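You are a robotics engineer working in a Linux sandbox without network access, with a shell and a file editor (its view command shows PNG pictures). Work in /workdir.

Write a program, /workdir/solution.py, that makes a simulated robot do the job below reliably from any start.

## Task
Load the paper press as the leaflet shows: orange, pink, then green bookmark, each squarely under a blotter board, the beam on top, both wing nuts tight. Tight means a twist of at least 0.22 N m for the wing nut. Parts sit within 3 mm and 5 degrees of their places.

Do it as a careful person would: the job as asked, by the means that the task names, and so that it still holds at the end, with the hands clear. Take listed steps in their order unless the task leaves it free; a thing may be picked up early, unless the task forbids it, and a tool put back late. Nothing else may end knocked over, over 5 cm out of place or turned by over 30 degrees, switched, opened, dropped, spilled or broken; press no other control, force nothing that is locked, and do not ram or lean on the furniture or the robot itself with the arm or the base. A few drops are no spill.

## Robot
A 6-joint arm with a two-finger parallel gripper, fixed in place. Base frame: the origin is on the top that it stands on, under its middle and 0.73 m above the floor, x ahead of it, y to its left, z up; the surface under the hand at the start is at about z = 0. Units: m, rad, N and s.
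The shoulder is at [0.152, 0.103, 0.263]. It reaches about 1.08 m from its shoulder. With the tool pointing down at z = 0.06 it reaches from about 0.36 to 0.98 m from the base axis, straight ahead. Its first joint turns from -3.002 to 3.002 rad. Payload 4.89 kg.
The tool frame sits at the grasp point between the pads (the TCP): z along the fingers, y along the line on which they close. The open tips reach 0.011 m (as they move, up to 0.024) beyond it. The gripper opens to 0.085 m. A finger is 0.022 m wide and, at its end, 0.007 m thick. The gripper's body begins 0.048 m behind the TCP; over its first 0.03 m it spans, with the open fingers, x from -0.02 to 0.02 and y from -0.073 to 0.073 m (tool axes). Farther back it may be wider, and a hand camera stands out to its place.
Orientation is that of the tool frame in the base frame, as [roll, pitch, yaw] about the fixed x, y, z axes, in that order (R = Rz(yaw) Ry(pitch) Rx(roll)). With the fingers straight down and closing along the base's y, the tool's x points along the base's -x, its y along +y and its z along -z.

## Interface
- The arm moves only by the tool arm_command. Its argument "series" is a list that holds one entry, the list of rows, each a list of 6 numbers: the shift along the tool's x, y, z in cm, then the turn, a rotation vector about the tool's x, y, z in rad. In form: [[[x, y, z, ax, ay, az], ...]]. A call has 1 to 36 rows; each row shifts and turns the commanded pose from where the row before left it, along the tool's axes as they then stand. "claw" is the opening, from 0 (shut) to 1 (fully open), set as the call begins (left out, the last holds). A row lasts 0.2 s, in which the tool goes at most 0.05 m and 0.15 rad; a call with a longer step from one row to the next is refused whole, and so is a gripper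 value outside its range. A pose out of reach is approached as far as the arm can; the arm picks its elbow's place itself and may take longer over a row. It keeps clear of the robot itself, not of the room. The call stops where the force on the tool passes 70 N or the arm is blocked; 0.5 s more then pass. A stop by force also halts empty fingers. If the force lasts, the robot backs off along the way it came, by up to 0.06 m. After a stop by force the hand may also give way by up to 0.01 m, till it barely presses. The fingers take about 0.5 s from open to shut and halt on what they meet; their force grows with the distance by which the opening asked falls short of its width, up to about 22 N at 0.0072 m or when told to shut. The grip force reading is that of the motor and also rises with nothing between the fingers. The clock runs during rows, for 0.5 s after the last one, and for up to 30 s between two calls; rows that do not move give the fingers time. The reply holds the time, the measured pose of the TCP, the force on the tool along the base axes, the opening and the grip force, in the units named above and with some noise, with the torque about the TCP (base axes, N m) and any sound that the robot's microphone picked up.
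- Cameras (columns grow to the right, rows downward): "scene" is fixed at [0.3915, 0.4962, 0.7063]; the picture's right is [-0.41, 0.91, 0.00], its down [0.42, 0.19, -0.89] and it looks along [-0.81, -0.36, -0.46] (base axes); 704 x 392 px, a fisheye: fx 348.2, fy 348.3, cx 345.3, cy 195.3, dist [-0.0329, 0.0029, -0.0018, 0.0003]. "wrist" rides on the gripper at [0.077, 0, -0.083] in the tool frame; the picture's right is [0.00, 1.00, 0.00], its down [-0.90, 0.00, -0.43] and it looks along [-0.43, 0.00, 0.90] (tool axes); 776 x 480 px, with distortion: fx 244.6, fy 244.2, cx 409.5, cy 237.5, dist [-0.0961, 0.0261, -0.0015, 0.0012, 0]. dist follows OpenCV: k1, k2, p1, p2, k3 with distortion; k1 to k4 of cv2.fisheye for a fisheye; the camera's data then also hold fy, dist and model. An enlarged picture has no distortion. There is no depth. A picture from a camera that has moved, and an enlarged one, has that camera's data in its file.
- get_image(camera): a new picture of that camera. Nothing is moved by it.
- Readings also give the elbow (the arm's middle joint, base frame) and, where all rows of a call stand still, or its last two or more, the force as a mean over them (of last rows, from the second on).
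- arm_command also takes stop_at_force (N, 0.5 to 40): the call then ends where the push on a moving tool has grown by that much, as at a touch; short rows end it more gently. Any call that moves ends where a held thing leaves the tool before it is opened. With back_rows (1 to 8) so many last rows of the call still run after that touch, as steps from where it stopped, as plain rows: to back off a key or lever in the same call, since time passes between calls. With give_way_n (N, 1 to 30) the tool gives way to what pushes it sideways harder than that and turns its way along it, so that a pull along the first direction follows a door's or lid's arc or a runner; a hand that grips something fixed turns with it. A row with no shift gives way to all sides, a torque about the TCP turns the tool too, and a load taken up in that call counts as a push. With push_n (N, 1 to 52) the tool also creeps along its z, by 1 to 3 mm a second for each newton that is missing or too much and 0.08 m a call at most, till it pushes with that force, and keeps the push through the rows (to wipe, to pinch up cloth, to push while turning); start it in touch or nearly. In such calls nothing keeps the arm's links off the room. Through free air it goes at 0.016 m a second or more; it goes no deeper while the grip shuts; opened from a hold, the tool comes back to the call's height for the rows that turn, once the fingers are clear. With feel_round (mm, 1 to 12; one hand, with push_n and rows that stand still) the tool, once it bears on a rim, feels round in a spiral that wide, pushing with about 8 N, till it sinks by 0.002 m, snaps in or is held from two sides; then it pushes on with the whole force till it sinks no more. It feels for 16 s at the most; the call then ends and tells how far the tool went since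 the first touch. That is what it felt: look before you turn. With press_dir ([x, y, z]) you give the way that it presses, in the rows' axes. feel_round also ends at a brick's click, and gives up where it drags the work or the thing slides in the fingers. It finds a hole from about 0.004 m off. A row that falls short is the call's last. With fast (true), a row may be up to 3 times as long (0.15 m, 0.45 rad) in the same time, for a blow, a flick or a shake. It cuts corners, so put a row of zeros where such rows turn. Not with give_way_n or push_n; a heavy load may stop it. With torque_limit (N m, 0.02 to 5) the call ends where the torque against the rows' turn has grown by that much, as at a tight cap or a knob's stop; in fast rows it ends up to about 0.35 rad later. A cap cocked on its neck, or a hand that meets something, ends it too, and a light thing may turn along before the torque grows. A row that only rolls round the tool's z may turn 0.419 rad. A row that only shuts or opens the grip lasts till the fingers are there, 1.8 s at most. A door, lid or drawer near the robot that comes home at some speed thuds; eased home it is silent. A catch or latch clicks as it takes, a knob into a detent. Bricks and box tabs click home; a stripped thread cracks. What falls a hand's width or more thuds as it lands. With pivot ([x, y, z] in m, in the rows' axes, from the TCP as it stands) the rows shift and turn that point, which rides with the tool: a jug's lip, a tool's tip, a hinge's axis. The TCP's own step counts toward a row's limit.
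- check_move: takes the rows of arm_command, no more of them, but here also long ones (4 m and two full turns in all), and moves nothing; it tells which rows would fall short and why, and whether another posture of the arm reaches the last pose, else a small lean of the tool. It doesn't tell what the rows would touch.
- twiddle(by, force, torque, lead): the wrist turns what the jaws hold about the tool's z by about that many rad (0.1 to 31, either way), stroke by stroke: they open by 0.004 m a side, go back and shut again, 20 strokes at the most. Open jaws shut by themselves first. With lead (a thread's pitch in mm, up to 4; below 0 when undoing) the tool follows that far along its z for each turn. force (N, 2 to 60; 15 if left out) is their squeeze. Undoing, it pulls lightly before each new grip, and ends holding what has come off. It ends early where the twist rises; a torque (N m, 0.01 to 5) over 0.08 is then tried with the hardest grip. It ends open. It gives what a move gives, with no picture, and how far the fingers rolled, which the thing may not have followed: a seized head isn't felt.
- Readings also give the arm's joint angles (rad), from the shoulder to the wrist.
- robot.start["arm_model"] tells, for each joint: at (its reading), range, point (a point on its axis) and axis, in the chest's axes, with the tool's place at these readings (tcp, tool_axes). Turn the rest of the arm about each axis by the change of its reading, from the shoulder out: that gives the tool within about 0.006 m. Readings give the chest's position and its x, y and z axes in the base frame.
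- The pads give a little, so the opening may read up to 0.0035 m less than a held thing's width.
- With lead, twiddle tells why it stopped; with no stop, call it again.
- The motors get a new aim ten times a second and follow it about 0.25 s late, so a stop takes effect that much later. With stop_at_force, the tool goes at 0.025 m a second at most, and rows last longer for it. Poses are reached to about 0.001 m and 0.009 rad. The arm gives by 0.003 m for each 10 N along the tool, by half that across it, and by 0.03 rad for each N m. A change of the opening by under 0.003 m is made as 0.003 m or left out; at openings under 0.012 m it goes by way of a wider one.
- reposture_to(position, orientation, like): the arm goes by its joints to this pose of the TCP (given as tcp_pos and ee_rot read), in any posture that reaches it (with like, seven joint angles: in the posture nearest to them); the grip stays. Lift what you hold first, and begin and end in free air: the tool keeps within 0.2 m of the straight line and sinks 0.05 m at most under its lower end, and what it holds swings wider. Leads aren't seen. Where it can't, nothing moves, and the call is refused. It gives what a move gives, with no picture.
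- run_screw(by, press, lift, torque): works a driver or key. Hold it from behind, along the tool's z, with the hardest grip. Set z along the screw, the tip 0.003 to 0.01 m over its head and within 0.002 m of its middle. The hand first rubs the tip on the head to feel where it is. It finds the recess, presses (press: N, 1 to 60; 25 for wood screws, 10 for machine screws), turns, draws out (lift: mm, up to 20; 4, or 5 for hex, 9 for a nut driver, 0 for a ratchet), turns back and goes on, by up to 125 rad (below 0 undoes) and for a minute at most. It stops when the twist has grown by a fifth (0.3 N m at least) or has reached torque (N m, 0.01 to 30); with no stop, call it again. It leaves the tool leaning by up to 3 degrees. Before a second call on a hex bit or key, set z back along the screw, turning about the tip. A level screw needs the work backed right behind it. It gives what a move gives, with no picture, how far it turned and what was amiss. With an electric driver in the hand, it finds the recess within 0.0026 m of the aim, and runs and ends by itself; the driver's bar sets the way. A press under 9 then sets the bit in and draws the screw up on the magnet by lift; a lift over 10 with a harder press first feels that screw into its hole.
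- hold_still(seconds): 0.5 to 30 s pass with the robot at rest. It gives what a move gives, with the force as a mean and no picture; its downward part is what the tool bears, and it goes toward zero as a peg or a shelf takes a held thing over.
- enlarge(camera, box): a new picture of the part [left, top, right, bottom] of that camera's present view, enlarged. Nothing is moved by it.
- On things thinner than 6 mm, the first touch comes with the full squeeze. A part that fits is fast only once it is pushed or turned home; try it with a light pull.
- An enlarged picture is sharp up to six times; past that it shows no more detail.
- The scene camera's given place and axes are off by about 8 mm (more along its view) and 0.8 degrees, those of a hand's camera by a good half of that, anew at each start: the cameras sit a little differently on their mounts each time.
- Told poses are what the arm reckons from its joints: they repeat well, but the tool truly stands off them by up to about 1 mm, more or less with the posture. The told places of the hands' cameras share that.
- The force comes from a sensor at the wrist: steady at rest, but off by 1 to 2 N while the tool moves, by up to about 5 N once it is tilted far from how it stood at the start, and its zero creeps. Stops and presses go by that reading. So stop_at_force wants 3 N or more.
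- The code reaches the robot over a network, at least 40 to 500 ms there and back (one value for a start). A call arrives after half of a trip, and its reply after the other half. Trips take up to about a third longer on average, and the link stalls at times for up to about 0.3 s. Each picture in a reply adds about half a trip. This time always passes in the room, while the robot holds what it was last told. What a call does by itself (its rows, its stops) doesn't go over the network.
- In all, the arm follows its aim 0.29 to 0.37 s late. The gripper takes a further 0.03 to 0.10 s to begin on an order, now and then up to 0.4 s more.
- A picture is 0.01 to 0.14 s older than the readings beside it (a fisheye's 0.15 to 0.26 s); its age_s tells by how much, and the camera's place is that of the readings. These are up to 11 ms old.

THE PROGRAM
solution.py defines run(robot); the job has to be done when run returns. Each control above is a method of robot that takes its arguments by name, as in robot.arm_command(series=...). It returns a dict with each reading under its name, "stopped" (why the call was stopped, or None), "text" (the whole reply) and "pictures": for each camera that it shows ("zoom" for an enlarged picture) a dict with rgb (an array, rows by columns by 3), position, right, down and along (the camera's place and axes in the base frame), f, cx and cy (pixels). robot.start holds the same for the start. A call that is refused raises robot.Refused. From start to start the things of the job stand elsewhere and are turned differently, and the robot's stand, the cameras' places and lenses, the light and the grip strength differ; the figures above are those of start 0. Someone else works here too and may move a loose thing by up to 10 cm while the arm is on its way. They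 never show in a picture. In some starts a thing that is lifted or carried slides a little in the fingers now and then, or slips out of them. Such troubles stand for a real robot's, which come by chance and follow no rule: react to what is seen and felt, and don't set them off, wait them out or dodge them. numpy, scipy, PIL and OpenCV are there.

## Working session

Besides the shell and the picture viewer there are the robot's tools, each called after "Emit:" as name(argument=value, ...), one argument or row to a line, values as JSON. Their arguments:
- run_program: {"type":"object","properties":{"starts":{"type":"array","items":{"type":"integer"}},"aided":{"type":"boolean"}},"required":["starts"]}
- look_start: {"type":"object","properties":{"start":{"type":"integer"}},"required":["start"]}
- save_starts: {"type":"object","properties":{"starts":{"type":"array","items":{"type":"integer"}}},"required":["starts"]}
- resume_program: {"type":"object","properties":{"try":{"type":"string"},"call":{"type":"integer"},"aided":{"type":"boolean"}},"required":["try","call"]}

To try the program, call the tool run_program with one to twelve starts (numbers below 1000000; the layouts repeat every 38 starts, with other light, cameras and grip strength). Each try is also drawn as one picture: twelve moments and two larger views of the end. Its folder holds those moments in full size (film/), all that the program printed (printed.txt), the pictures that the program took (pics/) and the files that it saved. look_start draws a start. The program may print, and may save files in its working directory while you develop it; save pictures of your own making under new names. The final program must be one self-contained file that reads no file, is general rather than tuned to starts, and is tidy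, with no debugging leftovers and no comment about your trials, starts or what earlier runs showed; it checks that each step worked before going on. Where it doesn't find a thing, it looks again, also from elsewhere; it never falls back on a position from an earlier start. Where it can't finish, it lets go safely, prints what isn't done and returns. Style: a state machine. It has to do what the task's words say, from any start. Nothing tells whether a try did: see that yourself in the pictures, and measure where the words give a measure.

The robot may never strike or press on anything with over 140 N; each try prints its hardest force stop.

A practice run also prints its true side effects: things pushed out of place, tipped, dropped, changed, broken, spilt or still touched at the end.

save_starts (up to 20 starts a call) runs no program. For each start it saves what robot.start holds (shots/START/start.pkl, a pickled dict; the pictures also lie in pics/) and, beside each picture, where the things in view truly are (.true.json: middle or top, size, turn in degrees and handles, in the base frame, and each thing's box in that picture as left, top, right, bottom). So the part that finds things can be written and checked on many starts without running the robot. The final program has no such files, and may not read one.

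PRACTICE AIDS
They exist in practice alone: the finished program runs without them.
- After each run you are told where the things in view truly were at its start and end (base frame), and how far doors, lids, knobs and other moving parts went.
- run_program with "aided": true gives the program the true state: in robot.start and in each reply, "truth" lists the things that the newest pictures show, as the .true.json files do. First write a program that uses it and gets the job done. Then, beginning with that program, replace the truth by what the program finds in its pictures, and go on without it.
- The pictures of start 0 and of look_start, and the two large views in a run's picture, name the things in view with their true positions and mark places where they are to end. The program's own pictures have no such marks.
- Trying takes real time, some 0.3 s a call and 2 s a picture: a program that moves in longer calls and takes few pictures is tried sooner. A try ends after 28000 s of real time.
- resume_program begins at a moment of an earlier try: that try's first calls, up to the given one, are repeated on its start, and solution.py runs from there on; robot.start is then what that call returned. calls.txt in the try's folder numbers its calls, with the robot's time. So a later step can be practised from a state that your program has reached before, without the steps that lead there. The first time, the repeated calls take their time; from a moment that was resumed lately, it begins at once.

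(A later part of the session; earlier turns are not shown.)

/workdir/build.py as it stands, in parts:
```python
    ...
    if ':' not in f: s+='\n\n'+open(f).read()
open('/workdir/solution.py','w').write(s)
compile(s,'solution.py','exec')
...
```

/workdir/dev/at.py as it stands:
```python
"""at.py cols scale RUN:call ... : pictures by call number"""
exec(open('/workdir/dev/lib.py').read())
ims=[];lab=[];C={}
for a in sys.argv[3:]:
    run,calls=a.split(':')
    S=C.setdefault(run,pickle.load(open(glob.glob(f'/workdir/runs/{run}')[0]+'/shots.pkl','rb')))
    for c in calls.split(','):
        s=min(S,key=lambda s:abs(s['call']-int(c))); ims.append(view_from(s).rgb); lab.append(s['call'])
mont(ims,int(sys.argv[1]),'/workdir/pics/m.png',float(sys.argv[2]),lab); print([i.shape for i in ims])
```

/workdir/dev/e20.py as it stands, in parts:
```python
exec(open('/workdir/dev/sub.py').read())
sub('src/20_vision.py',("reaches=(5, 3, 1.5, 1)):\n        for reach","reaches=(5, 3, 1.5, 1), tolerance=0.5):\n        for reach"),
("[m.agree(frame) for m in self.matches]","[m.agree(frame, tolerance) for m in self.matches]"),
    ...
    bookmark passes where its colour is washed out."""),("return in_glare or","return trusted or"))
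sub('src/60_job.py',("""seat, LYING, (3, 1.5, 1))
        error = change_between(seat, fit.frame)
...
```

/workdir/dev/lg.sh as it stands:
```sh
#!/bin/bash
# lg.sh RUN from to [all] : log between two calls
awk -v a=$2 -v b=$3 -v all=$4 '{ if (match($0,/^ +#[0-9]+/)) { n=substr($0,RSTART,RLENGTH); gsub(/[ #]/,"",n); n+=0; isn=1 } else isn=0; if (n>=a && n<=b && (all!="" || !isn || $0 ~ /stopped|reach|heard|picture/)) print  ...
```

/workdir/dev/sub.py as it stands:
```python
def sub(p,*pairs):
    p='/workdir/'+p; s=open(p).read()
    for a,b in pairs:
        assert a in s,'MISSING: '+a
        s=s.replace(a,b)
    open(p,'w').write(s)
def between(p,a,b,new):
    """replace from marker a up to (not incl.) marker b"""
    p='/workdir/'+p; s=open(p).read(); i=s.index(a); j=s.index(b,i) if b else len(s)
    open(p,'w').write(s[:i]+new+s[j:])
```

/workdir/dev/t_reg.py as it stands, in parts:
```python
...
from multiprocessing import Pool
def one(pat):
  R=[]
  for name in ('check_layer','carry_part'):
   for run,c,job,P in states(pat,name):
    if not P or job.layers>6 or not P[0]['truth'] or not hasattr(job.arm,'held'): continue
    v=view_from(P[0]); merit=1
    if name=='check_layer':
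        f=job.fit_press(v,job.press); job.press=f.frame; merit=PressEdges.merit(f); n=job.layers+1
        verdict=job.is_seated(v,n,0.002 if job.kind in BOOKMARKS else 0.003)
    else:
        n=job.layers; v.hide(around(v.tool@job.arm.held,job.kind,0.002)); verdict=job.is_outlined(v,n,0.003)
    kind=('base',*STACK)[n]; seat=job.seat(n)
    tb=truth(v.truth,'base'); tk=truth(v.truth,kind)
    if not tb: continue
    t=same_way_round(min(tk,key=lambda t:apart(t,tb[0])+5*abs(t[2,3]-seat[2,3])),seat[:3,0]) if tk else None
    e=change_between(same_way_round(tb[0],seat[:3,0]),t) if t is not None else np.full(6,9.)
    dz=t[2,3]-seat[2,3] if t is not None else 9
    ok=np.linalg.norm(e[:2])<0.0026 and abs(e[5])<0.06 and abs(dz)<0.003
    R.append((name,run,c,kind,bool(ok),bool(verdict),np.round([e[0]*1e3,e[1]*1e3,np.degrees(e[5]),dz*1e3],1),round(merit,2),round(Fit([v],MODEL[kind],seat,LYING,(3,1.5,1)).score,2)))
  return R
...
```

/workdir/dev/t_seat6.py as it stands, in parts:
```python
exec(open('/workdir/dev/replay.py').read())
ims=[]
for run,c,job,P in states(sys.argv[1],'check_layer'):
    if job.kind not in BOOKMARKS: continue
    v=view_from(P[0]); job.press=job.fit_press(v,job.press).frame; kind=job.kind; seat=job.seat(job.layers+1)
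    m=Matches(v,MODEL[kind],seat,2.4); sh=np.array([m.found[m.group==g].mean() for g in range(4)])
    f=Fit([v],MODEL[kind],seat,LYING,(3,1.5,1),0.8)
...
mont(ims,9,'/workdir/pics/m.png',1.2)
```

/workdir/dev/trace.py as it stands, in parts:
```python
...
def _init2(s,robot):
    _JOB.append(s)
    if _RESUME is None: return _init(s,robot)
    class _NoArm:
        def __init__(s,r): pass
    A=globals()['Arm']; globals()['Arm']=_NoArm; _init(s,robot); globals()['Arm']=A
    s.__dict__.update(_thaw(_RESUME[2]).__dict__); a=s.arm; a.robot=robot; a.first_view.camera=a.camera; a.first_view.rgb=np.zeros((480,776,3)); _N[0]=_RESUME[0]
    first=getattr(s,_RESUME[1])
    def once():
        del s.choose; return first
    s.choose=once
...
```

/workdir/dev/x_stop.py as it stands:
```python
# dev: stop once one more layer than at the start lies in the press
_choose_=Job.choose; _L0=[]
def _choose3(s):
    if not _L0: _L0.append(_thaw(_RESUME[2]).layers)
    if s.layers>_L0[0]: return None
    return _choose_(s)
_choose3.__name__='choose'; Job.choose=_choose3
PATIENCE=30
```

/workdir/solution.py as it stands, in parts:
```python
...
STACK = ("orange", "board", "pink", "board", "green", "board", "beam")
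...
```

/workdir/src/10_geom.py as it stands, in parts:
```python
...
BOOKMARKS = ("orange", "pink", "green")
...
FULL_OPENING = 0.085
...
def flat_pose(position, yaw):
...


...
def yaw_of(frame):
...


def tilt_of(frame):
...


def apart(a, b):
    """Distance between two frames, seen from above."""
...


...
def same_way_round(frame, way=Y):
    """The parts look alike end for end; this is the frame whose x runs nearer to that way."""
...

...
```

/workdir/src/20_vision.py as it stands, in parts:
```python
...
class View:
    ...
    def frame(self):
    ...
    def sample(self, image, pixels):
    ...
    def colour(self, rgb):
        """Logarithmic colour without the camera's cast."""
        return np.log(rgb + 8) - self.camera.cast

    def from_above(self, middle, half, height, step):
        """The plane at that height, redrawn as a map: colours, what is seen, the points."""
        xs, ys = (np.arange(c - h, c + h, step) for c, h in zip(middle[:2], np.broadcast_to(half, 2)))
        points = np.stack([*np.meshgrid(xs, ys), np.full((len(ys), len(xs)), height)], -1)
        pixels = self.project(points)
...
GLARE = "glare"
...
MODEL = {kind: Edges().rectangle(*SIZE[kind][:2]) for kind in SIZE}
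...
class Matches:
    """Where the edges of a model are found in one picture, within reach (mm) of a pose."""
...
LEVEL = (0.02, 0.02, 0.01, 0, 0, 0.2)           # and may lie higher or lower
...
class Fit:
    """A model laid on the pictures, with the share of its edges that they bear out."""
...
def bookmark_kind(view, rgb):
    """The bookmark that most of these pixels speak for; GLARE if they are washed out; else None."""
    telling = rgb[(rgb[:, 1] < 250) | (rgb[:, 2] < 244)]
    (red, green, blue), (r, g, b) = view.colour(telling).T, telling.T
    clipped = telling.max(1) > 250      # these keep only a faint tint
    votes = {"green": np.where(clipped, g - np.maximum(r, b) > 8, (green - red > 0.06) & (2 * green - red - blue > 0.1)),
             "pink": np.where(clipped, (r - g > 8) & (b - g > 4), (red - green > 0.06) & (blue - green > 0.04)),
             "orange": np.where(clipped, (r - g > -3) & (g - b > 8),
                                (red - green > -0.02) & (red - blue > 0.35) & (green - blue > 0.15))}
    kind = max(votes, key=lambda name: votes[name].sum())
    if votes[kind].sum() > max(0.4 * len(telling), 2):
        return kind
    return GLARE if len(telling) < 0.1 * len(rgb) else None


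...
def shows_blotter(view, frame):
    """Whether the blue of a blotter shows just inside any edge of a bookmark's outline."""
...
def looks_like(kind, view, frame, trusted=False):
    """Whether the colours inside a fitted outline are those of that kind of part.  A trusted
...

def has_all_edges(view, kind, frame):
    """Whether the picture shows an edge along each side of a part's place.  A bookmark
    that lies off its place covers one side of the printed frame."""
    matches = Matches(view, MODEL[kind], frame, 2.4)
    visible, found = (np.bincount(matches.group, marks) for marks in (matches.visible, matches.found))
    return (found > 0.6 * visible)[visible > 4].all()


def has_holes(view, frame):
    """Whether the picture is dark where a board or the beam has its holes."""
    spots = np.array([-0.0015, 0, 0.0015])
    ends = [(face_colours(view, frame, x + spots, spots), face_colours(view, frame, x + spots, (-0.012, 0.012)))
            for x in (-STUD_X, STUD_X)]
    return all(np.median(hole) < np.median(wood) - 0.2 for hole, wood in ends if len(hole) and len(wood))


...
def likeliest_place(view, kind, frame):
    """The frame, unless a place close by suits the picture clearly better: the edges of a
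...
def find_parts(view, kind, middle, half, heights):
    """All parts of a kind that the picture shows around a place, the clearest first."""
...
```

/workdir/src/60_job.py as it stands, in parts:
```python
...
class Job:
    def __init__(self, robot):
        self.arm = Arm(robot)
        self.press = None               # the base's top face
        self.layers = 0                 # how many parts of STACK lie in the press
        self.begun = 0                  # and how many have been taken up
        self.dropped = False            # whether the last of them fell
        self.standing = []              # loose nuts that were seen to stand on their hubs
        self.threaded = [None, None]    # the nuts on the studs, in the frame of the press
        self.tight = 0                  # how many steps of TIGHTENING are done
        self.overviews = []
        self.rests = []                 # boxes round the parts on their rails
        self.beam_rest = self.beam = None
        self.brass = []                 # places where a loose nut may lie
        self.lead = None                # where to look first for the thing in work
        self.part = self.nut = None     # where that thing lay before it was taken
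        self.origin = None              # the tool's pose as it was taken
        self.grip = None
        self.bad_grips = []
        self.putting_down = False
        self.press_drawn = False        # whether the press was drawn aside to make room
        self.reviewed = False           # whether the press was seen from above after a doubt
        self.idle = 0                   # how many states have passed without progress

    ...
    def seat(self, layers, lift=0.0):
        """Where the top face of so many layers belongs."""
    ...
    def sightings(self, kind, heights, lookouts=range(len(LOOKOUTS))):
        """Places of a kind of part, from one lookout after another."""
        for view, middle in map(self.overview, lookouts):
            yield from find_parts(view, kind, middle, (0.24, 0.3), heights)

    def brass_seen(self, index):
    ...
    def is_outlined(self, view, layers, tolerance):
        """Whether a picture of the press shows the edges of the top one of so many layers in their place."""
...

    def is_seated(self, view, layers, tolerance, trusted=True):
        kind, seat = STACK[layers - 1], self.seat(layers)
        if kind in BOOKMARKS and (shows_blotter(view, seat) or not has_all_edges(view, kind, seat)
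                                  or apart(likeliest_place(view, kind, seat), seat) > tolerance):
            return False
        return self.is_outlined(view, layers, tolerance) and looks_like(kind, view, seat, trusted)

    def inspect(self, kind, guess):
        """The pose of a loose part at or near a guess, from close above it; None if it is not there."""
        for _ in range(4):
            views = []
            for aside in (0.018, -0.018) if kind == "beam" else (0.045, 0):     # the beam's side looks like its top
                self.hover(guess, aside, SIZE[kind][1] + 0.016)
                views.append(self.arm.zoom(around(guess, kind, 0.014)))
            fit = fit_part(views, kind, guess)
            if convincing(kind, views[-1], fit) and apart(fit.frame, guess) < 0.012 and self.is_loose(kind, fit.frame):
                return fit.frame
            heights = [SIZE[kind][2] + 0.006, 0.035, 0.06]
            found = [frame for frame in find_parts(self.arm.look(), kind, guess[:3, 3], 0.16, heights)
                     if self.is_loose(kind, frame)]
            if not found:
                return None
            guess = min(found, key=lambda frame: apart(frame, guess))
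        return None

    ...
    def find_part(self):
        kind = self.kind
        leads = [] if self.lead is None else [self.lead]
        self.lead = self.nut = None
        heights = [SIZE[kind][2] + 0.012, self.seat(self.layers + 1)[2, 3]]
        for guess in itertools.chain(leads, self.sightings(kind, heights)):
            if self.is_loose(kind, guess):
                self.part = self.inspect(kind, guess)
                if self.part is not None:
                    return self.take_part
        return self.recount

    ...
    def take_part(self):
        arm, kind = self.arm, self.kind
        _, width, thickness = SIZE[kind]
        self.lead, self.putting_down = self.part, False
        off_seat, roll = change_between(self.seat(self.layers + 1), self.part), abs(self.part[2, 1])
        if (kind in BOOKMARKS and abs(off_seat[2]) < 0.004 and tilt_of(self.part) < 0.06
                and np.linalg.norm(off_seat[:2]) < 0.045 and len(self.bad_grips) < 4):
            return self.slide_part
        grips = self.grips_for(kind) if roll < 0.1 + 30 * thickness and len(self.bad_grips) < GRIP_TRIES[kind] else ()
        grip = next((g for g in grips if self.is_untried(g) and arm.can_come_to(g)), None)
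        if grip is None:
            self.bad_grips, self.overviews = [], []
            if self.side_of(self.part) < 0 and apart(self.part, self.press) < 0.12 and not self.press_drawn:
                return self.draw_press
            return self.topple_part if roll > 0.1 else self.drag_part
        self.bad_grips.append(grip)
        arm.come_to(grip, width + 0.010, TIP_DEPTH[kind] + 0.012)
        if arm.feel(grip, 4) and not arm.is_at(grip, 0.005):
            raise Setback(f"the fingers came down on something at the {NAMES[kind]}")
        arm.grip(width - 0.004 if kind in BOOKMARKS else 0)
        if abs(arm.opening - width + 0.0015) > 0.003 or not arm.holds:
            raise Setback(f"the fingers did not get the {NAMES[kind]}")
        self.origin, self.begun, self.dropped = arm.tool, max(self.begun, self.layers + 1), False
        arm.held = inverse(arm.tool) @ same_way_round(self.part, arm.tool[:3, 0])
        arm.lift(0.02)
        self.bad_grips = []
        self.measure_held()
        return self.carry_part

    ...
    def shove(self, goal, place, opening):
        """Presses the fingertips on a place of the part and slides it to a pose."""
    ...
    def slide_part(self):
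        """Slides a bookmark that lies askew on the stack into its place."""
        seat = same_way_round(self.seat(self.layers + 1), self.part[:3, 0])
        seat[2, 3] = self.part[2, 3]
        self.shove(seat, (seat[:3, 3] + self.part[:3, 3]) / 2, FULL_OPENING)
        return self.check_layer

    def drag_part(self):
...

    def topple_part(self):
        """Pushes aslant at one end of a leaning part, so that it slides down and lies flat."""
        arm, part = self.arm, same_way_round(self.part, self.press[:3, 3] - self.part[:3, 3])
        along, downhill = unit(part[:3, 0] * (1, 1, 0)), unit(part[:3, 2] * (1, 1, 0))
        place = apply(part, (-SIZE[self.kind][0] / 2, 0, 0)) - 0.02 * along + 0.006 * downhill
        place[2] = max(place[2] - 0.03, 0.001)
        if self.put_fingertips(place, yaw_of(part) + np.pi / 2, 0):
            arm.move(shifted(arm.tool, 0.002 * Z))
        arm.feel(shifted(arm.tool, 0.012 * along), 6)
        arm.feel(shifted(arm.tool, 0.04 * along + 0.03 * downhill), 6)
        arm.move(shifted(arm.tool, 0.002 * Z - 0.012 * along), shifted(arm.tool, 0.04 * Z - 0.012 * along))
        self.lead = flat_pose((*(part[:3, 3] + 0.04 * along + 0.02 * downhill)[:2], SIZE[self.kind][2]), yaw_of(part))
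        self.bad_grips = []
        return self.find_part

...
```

```bash
cd /workdir && cat > dev/e21.py <<'E'
exec(open('/workdir/dev/sub.py').read())
sub('src/20_vision.py',("""        return np.log(rgb + 8) - self.camera.cast
""","""        return np.log(rgb + 8) - self.camera.cast

    def levels(self, rgb):
        \"\"\"Colour on a scale that ends at 255 where the picture is overexposed.\"\"\"
        return rgb * 255 / np.clip(np.percentile(self.rgb[::4, ::4], 99.5, axis=(0, 1)), 238, 255)
"""))
between('src/20_vision.py','    telling = rgb[(rgb[:, 1] < 250)','    votes = {"green"','''    levels = view.levels(rgb)
    telling = (levels[:, 1] < 248) | (levels[:, 2] < 242)
    (red, green, blue), (r, g, b) = view.colour(rgb[telling]).T, levels[telling].T
    clipped = levels[telling].max(1) > 248      # these keep only a faint tint
''')
sub('src/20_vision.py',("(r - g > -3) & (g - b > 8)","(r - g > -5) & (g - b > 8)"),("0.4 * len(telling), 2)","0.4 * telling.sum(), 2)"),
("return GLARE if len(telling) < 0.1 * len(rgb) else None","return GLARE if telling.mean() < 0.1 else None"))
between('src/20_vision.py','def has_all_edges','def has_holes','''def has_all_edges(view, kind, frame, trusted):
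    """Whether the picture shows an edge along each side of a bookmark's place; one that lies off its place
    covers a side of the printed frame.  A trusted bookmark needs no edge where the picture is washed out."""
    matches = Matches(view, MODEL[kind], frame, 2.4)
    washed_out = view.levels(view.sample(view.rgb, matches.targets))[:, 1] > 245
    shown = matches.found | (washed_out & trusted)
    visible, shown = (np.bincount(matches.group, marks & matches.visible) for marks in (matches.visible, shown))
    return (shown > 0.6 * visible)[visible > 4].all()


''')
sub('src/60_job.py',("not has_all_edges(view, kind, seat)\n","not has_all_edges(view, kind, seat, trusted)\n"),
("""        self.dropped = False            # whether the last of them fell
""","""        self.dropped = False            # whether the last of them fell and has not been put right
        self.home = None                # where it first lay
"""),
("""        self.shove(seat, (seat[:3, 3] + self.part[:3, 3]) / 2, FULL_OPENING)
""","""        self.shove(seat, (seat[:3, 3] + self.part[:3, 3]) / 2, FULL_OPENING)
        self.dropped = apart(seat, self.part) > 0.008
"""),
("""        self.lead, self.putting_down = self.part, False
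        off_seat,""","""        self.lead, self.putting_down = self.part, False
        if self.begun <= self.layers:
            self.home = self.part
        if (kind in BOOKMARKS and 0.0012 < self.part[2, 3] - self.home[2, 3] < 0.004 and tilt_of(self.part) < 0.05
                and apart(self.part, self.home) > 0.02 and len(self.bad_grips) < 2):
            return self.drag_home
        off_seat,"""),
("""    def topple_part(self):""","""    def drag_home(self):
        \"\"\"Slides a bookmark off another one, since the fingers would take both.\"\"\"
        home = same_way_round(self.home, self.part[:3, 0])
        self.shove(flat_pose((*home[:2, 3], self.part[2, 3]), yaw_of(home)), self.part[:3, 3], 0)
        return self.find_part

    def topple_part(self):"""),
("""        for guess in itertools.chain(leads, self.sightings(kind, heights)):""","""        for guess in itertools.chain(leads, self.sightings(kind, heights)):"""),
('''        """Places of a kind of part, from one lookout after another."""
        for view, middle in map(self.overview, lookouts):
            yield from find_parts(view, kind, middle, (0.24, 0.3), heights)
''','''        """Places of a kind of part, from one lookout after another.  Boards come from the open side
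        first, so that none is carried over another."""
        for view, middle in map(self.overview, lookouts):
            found = find_parts(view, kind, middle, (0.24, 0.3), heights)
            yield from sorted(found, key=lambda frame: frame[0, 3]) if kind == "board" else found
'''))
E
python dev/e21.py; python dev/t_seat6.py 044_start39 | cut -c1-120; sed -i 's/verdict=job.is_seated(v,n,0.002 if job.kind in BOOKMARKS else 0.003)/verdict=job.is_seated(v,n,0.002 if job.kind in BOOKMARKS else 0.003,TR)/; s/^def one(pat):/TR=sys.argv.pop(1)=="1"\ndef one(pat):/' dev/t_reg.py; python dev/t_reg.py 1 036 038 042 044 | grep check_layer; python dev/t_reg.py 0 036 042 044 | grep check_layer
```

```text
102 orange true [ 0. -1.] blotter False [0.82 1.   0.5  1.  ] likeliest [0. 0.] fit 0.66 [0.1 0.1] True
121 orange true [ 0. -1.] blotter False [1.  1.  0.9 1. ] likeliest [0. 0.] fit 0.86 [-0.  -0.2] True
147 orange true [0. 0.] blotter False [1.  1.  0.9 1. ] likeliest [0. 0.] fit 0.83 [0.2 0.1] True
193 pink true [ 0. -1.] blotter False [0.95 1.   1.   1.  ] likeliest [0. 0.] fit 0.69 [-0.6 -0.2] True
245 green true [0. 0.] blotter False [1.   0.91 0.3  1.  ] likeliest [0. 0.] fit 0.64 [-0.1  0. ] True
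259 green true [0. 0.] blotter False [1.   0.86 0.3  1.  ] likeliest [0. 0.] fit 0.66 [-0.2  0.1] True
273 green true [ 0. -1.] blotter False [1.   0.91 0.4  1.  ] likeliest [0. 0.] fit 0.58 [-0.4 -0. ] True
288 green true [ 0. -1.] blotter False [1.   0.86 0.3  1.  ] likeliest [0. 0.] fit 0.70 [-0.5  0.2] True
302 green true [1. 0.] blotter False [0.95 1.   1.   1.  ] likeliest [0. 0.] fit 0.80 [-0.3 -0.4] True
check_layer 036_start11 255 pink True False [ 2.   1.  -1.   0.5] 0.94 0.92
check_layer 036_start15 379 board True True [ 0.  -1.   0.   0.4] 0.68 0.88
check_layer 036_start2 55 orange True False [0.  2.  0.  0.2] 0.89 0.94
check_layer 036_start20 127 board True True [-1.  -1.   0.   0.1] 0.97 0.52
check_layer 036_start20 188 board True True [-1.  -1.   0.   0.1] 0.97 0.4
check_layer 042_start42 282 beam True True [ 0. -1.  0. -0.] 0.96 0.53
check_layer 042_start73 196 pink False True [-0.9 21.1  3.   0.4] 0.75 0.67
check_layer 042_start75 400 beam True True [0.  0.  0.  0.7] 0.95 0.56
check_layer 044_start123 229 pink False True [-4.3 12.6  7.   2.2] 0.17 0.75
check_layer 044_start39 193 pink True True [-1.  -0.   0.   0.5] 0.94 0.52
check_layer 044_start64 271 beam True True [0.  0.  0.  0.2] 0.57 0.59
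check_layer 036_start11 255 pink True False [ 2.   1.  -1.   0.5] 0.94 0.92
check_layer 036_start15 379 board True True [ 0.  -1.   0.   0.4] 0.68 0.88
check_layer 036_start2 55 orange True False [0.  2.  0.  0.2] 0.89 0.94
check_layer 036_start20 127 board True True [-1.  -1.   0.   0.1] 0.97 0.52
check_layer 036_start20 188 board True True [-1.  -1.   0.   0.1] 0.97 0.4
check_layer 042_start42 282 beam True True [ 0. -1.  0. -0.] 0.96 0.53
check_layer 042_start75 400 beam True True [0.  0.  0.  0.7] 0.95 0.56
check_layer 044_start123 229 pink False False [-4.3 12.6  7.   2.2] 0.17 0.75
check_layer 044_start39 102 orange True False [-1.  -0.   0.   0.5] 0.98 0.62
check_layer 044_start39 193 pink True True [-1.  -0.   0.   0.5] 0.94 0.52
check_layer 044_start39 245 green True False [ 0.   0.  -1.   0.5] 0.97 0.62
check_layer 044_start39 259 green True False [0.  0.  0.  0.5] 0.94 0.59
check_layer 044_start39 273 green True False [-1.  -0.   0.   0.5] 0.94 0.58
check_layer 044_start39 288 green True False [-1.  -0.   0.   0.5] 0.89 0.61
check_layer 044_start64 271 beam True True [0.  0.  0.  0.2] 0.57 0.59
```

```bash
cd /workdir && cat > dev/e22.py <<'E'
exec(open('/workdir/dev/sub.py').read())
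sub('src/20_vision.py',("""    shown = matches.found | (washed_out & trusted)
    visible, shown = (np.bincount(matches.group, marks & matches.visible) for marks in (matches.visible, shown))
    return (shown > 0.6 * visible)[visible > 4].all()
""","""    telling = matches.visible & ~(washed_out & trusted)
    count, found = (np.bincount(matches.group, marks) for marks in (telling, telling & matches.found))
    return (found > 0.6 * count)[count > 4].all()
"""))
between('src/60_job.py','    def is_seated(self','    def inspect(self','''    def is_seated(self, view, layers, tolerance, trusted=True):
        """Whether a picture from above shows the top one of so many layers in its place."""
        kind, seat = STACK[layers - 1], self.seat(layers)
        if kind in BOOKMARKS:
            astray = (shows_blotter(view, seat) or not has_all_edges(view, kind, seat, trusted)
                      or apart(likeliest_place(view, kind, seat), seat) > tolerance)
        else:
            astray = abs(Fit([view], MODEL[kind], seat, LEVEL, (3, 1.5, 1)).frame[2, 3] - seat[2, 3]) > 0.006
        return not astray and self.is_outlined(view, layers, tolerance) and looks_like(kind, view, seat, trusted)

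''')
E
python dev/e22.py; python dev/t_reg.py 1 035 036 038 042 044 | grep check_layer | grep -v "True True"; python build.py 044_start123:175 dev/trace.py dev/x_stop.py; python - <<'E'
import re
s=open('/workdir/solution.py').read()
s=s.replace("    first=getattr(s,_RESUME[1])\n","    first=getattr(s,_RESUME[1])\n    if s.home is None: s.home=s.part\n")
open('/workdir/solution.py','w').write(s)
E
```

```text
check_layer 036_start11 255 pink True False [ 2.   1.  -1.   0.5] 0.94 0.92
check_layer 036_start2 55 orange True False [0.  2.  0.  0.2] 0.89 0.94
check_layer 036_start20 188 board True False [-1.  -1.   0.   0.1] 0.97 0.4
check_layer 044_start123 229 pink False True [-4.3 12.6  7.   2.2] 0.17 0.75
resume (175, 'recover')
2029 lines
```

Emit:
resume_program(
  try="044_start123",
  call=175,
  aided=true,
)

```text
start 123: the program ran to its end; ended at 409 s after 88 calls; force stops 0; side effects: none; picture: runs/045_start123/film.png
truly, at the start (base frame, m): press base middle [0.245, -0.53, 0.046], turned -90.0 degrees; orange bookmark middle [0.289, -0.285, 0.017], turned -87.0 degrees; blotter board middle [0.238, -0.793, 0.02], turned -96.0 degrees; pink bookmark middle [0.371, -0.28, 0.017], turned -87.0 degrees; blotter board middle [0.319, -0.802, 0.02], turned -96.0 degrees; green bookmark middle [0.207, -0.289, 0.017], turned -87.0 degrees; blotter board middle [0.401, -0.811, 0.02], turned -96.0 degrees; press beam middle [0.417, -0.508, 0.017], turned -87.0 degrees; wing nut middle [0.137, -0.475, 0.009], turned -80.0 degrees; wing nut middle [0.325, -0.525, 0.009], turned 121.0 degrees; beam rest middle [0.387, -0.51, 0.008], turned -87.0 degrees; press leaflet middle [0.565, -0.518, 0.133], turned -91.0 degrees; bookmark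 rest middle [0.289, -0.285, 0.008], turned -87.0 degrees; blotter rest middle [0.319, -0.802, 0.008], turned -96.0 degrees
truly, at the end (base frame, m): press base middle [0.245, -0.53, 0.046], turned -90.0 degrees; blotter board middle [0.244, -0.53, 0.036], turned -90.0 degrees; pink bookmark middle [0.282, -0.3, 0.016], turned -88.0 degrees; blotter board middle [0.319, -0.802, 0.02], turned -96.0 degrees; green bookmark middle [0.231, -0.27, 0.017], turned -89.0 degrees; blotter board middle [0.401, -0.811, 0.02], turned -96.0 degrees; press beam middle [0.421, -0.508, 0.017], turned -87.0 degrees; bookmark rest middle [0.303, -0.269, 0.008], turned -87.0 degrees; beam rest middle [0.391, -0.51, 0.008], turned -87.0 degrees; press leaflet middle [0.569, -0.519, 0.133], turned -92.0 degrees; orange t-shirt middle [0.301, 0.053, 0.036], its own corners (two of the hem, then the upper outer ends) [[0.305, -0.026, 0.005], [0.297, 0.046, 0.005], [0.399, 0.102, 0.005], [0.224, -0.002, 0.005]], the middle of its top edge [0.324, 0.137, 0.009], 21% lying open; shirt basket middle [0.31, 0.05, 0.043], turned 0.0 degrees
Setback: the held part slipped out of the fingers
Setback: the fingers came down on something at the pink bookmark
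Setback: the fingers came down on something at the pink bookmark
Setback: the fingers came down on something at the pink bookmark
Not done: lay the pink bookmark, lay the blotter board, lay the green bookmark, lay the blotter board, lay the beam, put a wing nut on its stud, put a wing nut on its stud, tighten the wing nuts
```

```bash
cd /workdir && dev/lg.sh 045_start123 175 270 a | grep -v -E "^> (release|recover)|< release|way_clear" | cut -c1-150 | head -75; python dev/at.py 3 0.5 045_start123:186,196,200,210,222,234
```

```text
 #176 t269.3 (141.4 -354.4 74.2|-0.1 -0.1 90.2) w57.6 g0.1 F[ 0.4  0.3 -0.1] Tz0.000 q6 -0.15
 #177 t270.8 (141.3 -354.3 114.4|0.0 -0.2 90.2) w57.6 g0.0 F[ 0.  -0.4 -0.9] Tz0.000 q6 -0.15 
 < recover choose  (0.0s)
== STATE find_part at call 177
> find_part
> inspect pink (141.3 -354.3 12.0|0.0 0.0 90.1)
 #178 t272.3 (95.9 -366.1 139.7|0.0 -0.2 90.2) w66.3 g0.1 F[ 0.7  0.3 -0.5] Tz0.000 q6 -0.28 
 #179 picture 0
 #180 t273.9 (141.8 -366.4 139.9|-0.1 -0.1 90.2) w66.3 g0.1 F[-0.4  0.  -0.1] Tz0.000 q6 -0.15 
 #181 picture 1
 #182 picture 2
 < find_parts [(202.3 -329.8 20.4|0.0 0.0 90.3)]  (5.1s)
 #183 t281.0 (157.4 -341.9 140.1|-0.1 -0.1 90.2) w66.3 g0.0 F[ 0.1 -0.6 -0.3] Tz0.000 q6 -0.11 
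 #184 picture 3
 #185 t282.2 (202.1 -341.5 140.2|0.1 -0.1 90.2) w66.3 g0.1 F[ 0.1 -0.6 -0.3] Tz0.000 q6 0.02 
 #186 picture 4
 < inspect (202.5 -329.8 19.7|0.0 0.0 90.3)  (6.0s)
 < find_part take_part  (6.0s)
== STATE take_part at call 186
> take_part
 < take_part drag_home  (0.0s)
== STATE drag_home at call 186
> drag_home
> shove (371.4 -279.8 19.7|0.0 0.0 93.1) [ 203. -330.   20.] 0
> put_fingertips [ 203. -330.   12.] 3.1472 0
 #188 t285.9 (201.9 -329.9 136.9|0.2 0.3 -179.5) w0.0 g19.8 F[ 0.1 -0.6 -0.2] Tz0.000 q6 -1.55 
 #189 t287.6 (202.7 -329.9 58.3|0.2 0.3 -179.6) w0.0 g20.1 F[ 0.  -0.2 -0.1] Tz0.000 q6 -1.55 
 #190 t289.4 (202.7 -330.1 43.7|0.2 0.3 -179.6) w0.0 g15.1 F[ 0.2 -0.2  1. ] Tz0.010 q6 -1.55 stopped in row 6: FORCE
 < put_fingertips True  (0.0s)
 #191 t297.4 (267.6 -312.4 43.1|0.4 -0.3 -178.7) w0.0 g14.7 F[-1.3 -0.4  2.8] Tz0.000 q6 -1.38 
 #192 t305.3 (334.7 -292.4 39.4|-0.2 -0.6 -177.7) w0.0 g20.3 F[-1.8 -0.5  3. ] Tz0.000 q6 -1.19 
 #193 t310.0 (370.0 -280.4 39.0|0.0 -0.3 -176.8) w0.0 g20.5 F[-1.7 -1.   3.2] Tz0.010 q6 -1.12 
 #194 t311.1 (370.4 -280.3 68.2|0.2 -0.1 -176.8) w0.0 g20.3 F[ 0.2 -0.5 -0.8] Tz0.000 q6 -1.12 
 < shove None  (0.1s)
 < drag_home find_part  (0.1s)
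== STATE find_part at call 194
> find_part
> inspect pink (371.4 -279.8 19.7|0.0 0.0 93.1)
 #195 t314.8 (327.0 -294.3 139.5|-0.1 -0.1 93.2) w65.9 g0.0 F[ 0.7 -0.3 -0.7] Tz0.000 q6 0.34 
 #196 picture 5
 #197 t316.3 (372.3 -292.0 139.5|0.0 0.0 93.3) w65.9 g0.1 F[-0.2 -0.3 -0.5] Tz0.000 q6 0.44 
 #198 picture 6
 #199 picture 7
 < find_parts [(337.4 -297.7 17.9|-3.4 3.9 94.7)]  (3.6s)
 #200 t321.8 (294.1 -312.7 139.6|-0.1 -0.1 94.3) w65.9 g0.0 F[ 0.7 -0.3 -0.3] Tz0.000 q6 0.21 
 #201 picture 8
 #202 t323.1 (338.2 -309.7 140.4|0.0 0.0 94.8) w65.9 g0.0 F[-0.2 -0.2 -0.2] Tz0.000 q6 0.32 
 #203 picture 9
 < inspect (337.4 -298.4 16.7|-3.4 3.9 94.8)  (4.2s)
 < find_part take_part  (4.2s)
== STATE take_part at call 203
> take_part
 #205 t324.9 (340.1 -323.5 132.1|20.0 -17.7 93.3) w60.0 g0.2 F[-0.8  0.4 -0.4] Tz-0.020 q6 0.24 
 #206 t326.7 (339.4 -313.4 49.5|20.0 -17.7 93.3) w59.7 g0.0 F[-0.7 -0.2  0.3] Tz-0.020 q6 0.24 
 #207 t328.4 (338.8 -308.5 39.2|20.1 -17.6 93.3) w60.0 g0.5 F[-0.8 -0.1  0.5] Tz-0.010 q6 0.24 stopped in row 6: FORCE
 #208 t329.9 (338.9 -309.2 41.2|20.2 -17.3 93.3) w47.1 g3.7 F[-1.1  0.   5.5] Tz-0.040 q6 0.25
 #209 t331.1 (338.8 -309.1 51.0|20.0 -17.5 93.3) w46.0 g0.0 F[-0.9 -0.5 -0.5] Tz-0.040 q6 0.24 stopped in row 4: the held thing left the tool
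 ! take_part SETBACK the held part slipped out of the fingers
== STATE recover at call 209
 #210 t332.6 (338.9 -309.2 51.2|20.0 -17.5 93.3) w58.0 g0.0 F[-1.  -0.3 -0.7] Tz-0.050 q6 0.24
 #211 t334.1 (338.8 -308.6 91.0|20.0 -17.5 93.3) w58.0 g0.0 F[-0.8  0.2 -0.6] Tz-0.030 q6 0.24 
 < recover choose  (0.0s)
== STATE find_part at call 211
> find_part
> inspect pink (337.4 -298.3 12.0|0.0 0.0 94.9)
 #212 t335.8 (293.6 -314.4 139.6|-0.1 -0.3 94.8) w65.9 g0.1 F[ 1.1 -0.1 -0.9] Tz0.000 q6 0.20 
 #213 picture 10
 #214 t337.1 (337.9 -310.2 140.3|0.1 -0.2 94.8) w65.9 g0.0 F[-0.4 -0.2 -0.6] Tz0.010 q6 0.32 
 #215 picture 11
 < inspect (337.0 -298.0 16.3|-4.1 4.0 93.3)  (0.6s)
 < find_part take_part  (0.6s)
== STATE take_part at call 215
> take_part
 < take_part drag_part  (0.0s)
== STATE drag_part at call 215
[(481, 776, 3), (481, 776, 3), (480, 776, 3), (481, 776, 3), (481, 776, 3), (481, 776, 3)]
```

View /workdir/pics/m.png

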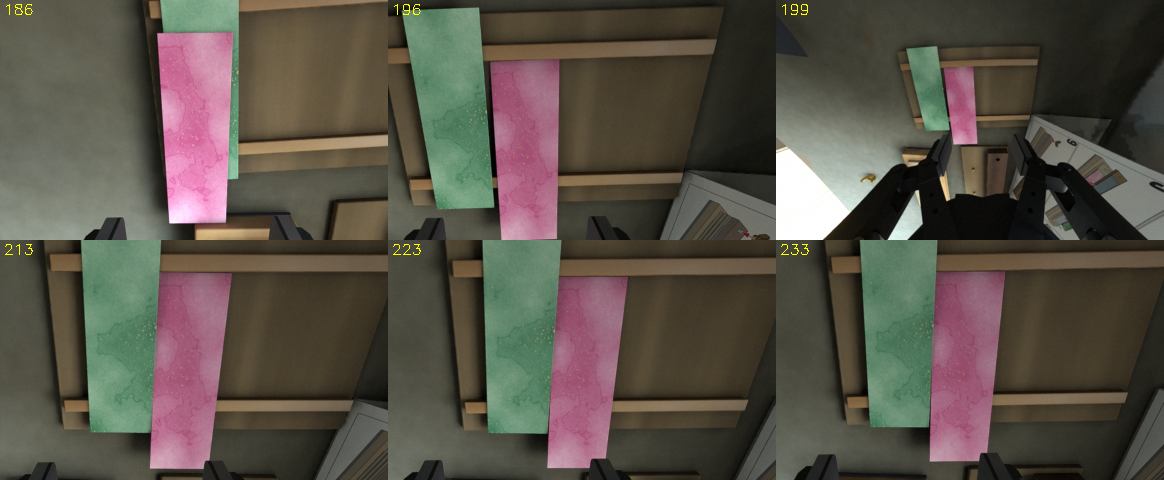

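```bash
cd /workdir && ls && wc -l src/*.py && ls dev && cat build.py
```

```text
build.py
dev
pics
runs
shots
solution.py
src
start0
tab.py
  182 src/10_geom.py
  443 src/20_vision.py
  162 src/30_nuts.py
  195 src/40_arm.py
  111 src/50_plan.py
  828 src/60_job.py
 1921 total
at.py
base.py
c_col.py
cal.pkl
col.pkl
e1.py
e10.py
e11.py
e12.py
e13.py
e14.py
e15.py
e16.py
e17.py
e18.py
e19.py
e2.py
e20.py
e21.py
e22.py
e3.py
e4.py
e5.py
e6.py
e7.py
e8.py
e9.py
lg.sh
lib.py
lookset.pkl
meas.py
meas2.py
meas3.py
mont.py
moved.py
moved2.py
nuts.py
nutset.pkl
nutset.py
replay.py
seat4.pkl
show.py
slips.py
src_v1
src_v2
src_v3
src_v4
sub.py
sum.py
t_a.py
t_b.py
t_c.py
t_cal.py
t_col.py
t_col2.py
t_col3.py
t_floor.py
t_g2.py
t_grip.py
t_lean.py
t_nut.py
t_plan.py
t_press.py
t_press2.py
t_press3.py
t_press4.py
t_reg.py
t_reg2.py
t_seat.py
t_seat2.py
t_seat3.py
t_seat4.py
t_seat5.py
t_seat6.py
t_side.py
t_spots.py
t_top.py
t_v.py
trace.py
x0.npy
x1.npy
x_cal.py
x_drop.py
x_free.py
x_pinch.py
x_reach.py
x_reach2.py
x_reach3.py
x_set.py
x_stick.py
x_stop.py
x_thread.py
"""build.py [extra.py ...] [RUN:call] : solution.py = src/*.py (+ test drivers) (+ state to resume from)"""
import sys,glob,pickle,base64,zlib
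s=''.join(open(f).read() for f in sorted(glob.glob('/workdir/src/*.py')))
for a in sys.argv[1:]:
    if ':' in a:
        run,call=a.split(':'); S=[x for x in pickle.load(open(f'/workdir/runs/{run}/states.pkl','rb')) if x[0]==int(call)][-1]
        print('resume',S[:2]); s+='\nimport pickle,base64,zlib\n_RESUME=pickle.loads(zlib.decompress(base64.b64decode(%r)))\n'%base64.b64encode(zlib.compress(pickle.dumps(S)))
for f in sys.argv[1:]:
    if ':' not in f: s+='\n\n'+open(f).read()
open('/workdir/solution.py','w').write(s)
compile(s,'solution.py','exec')
print(len(s.splitlines()),'lines')
```

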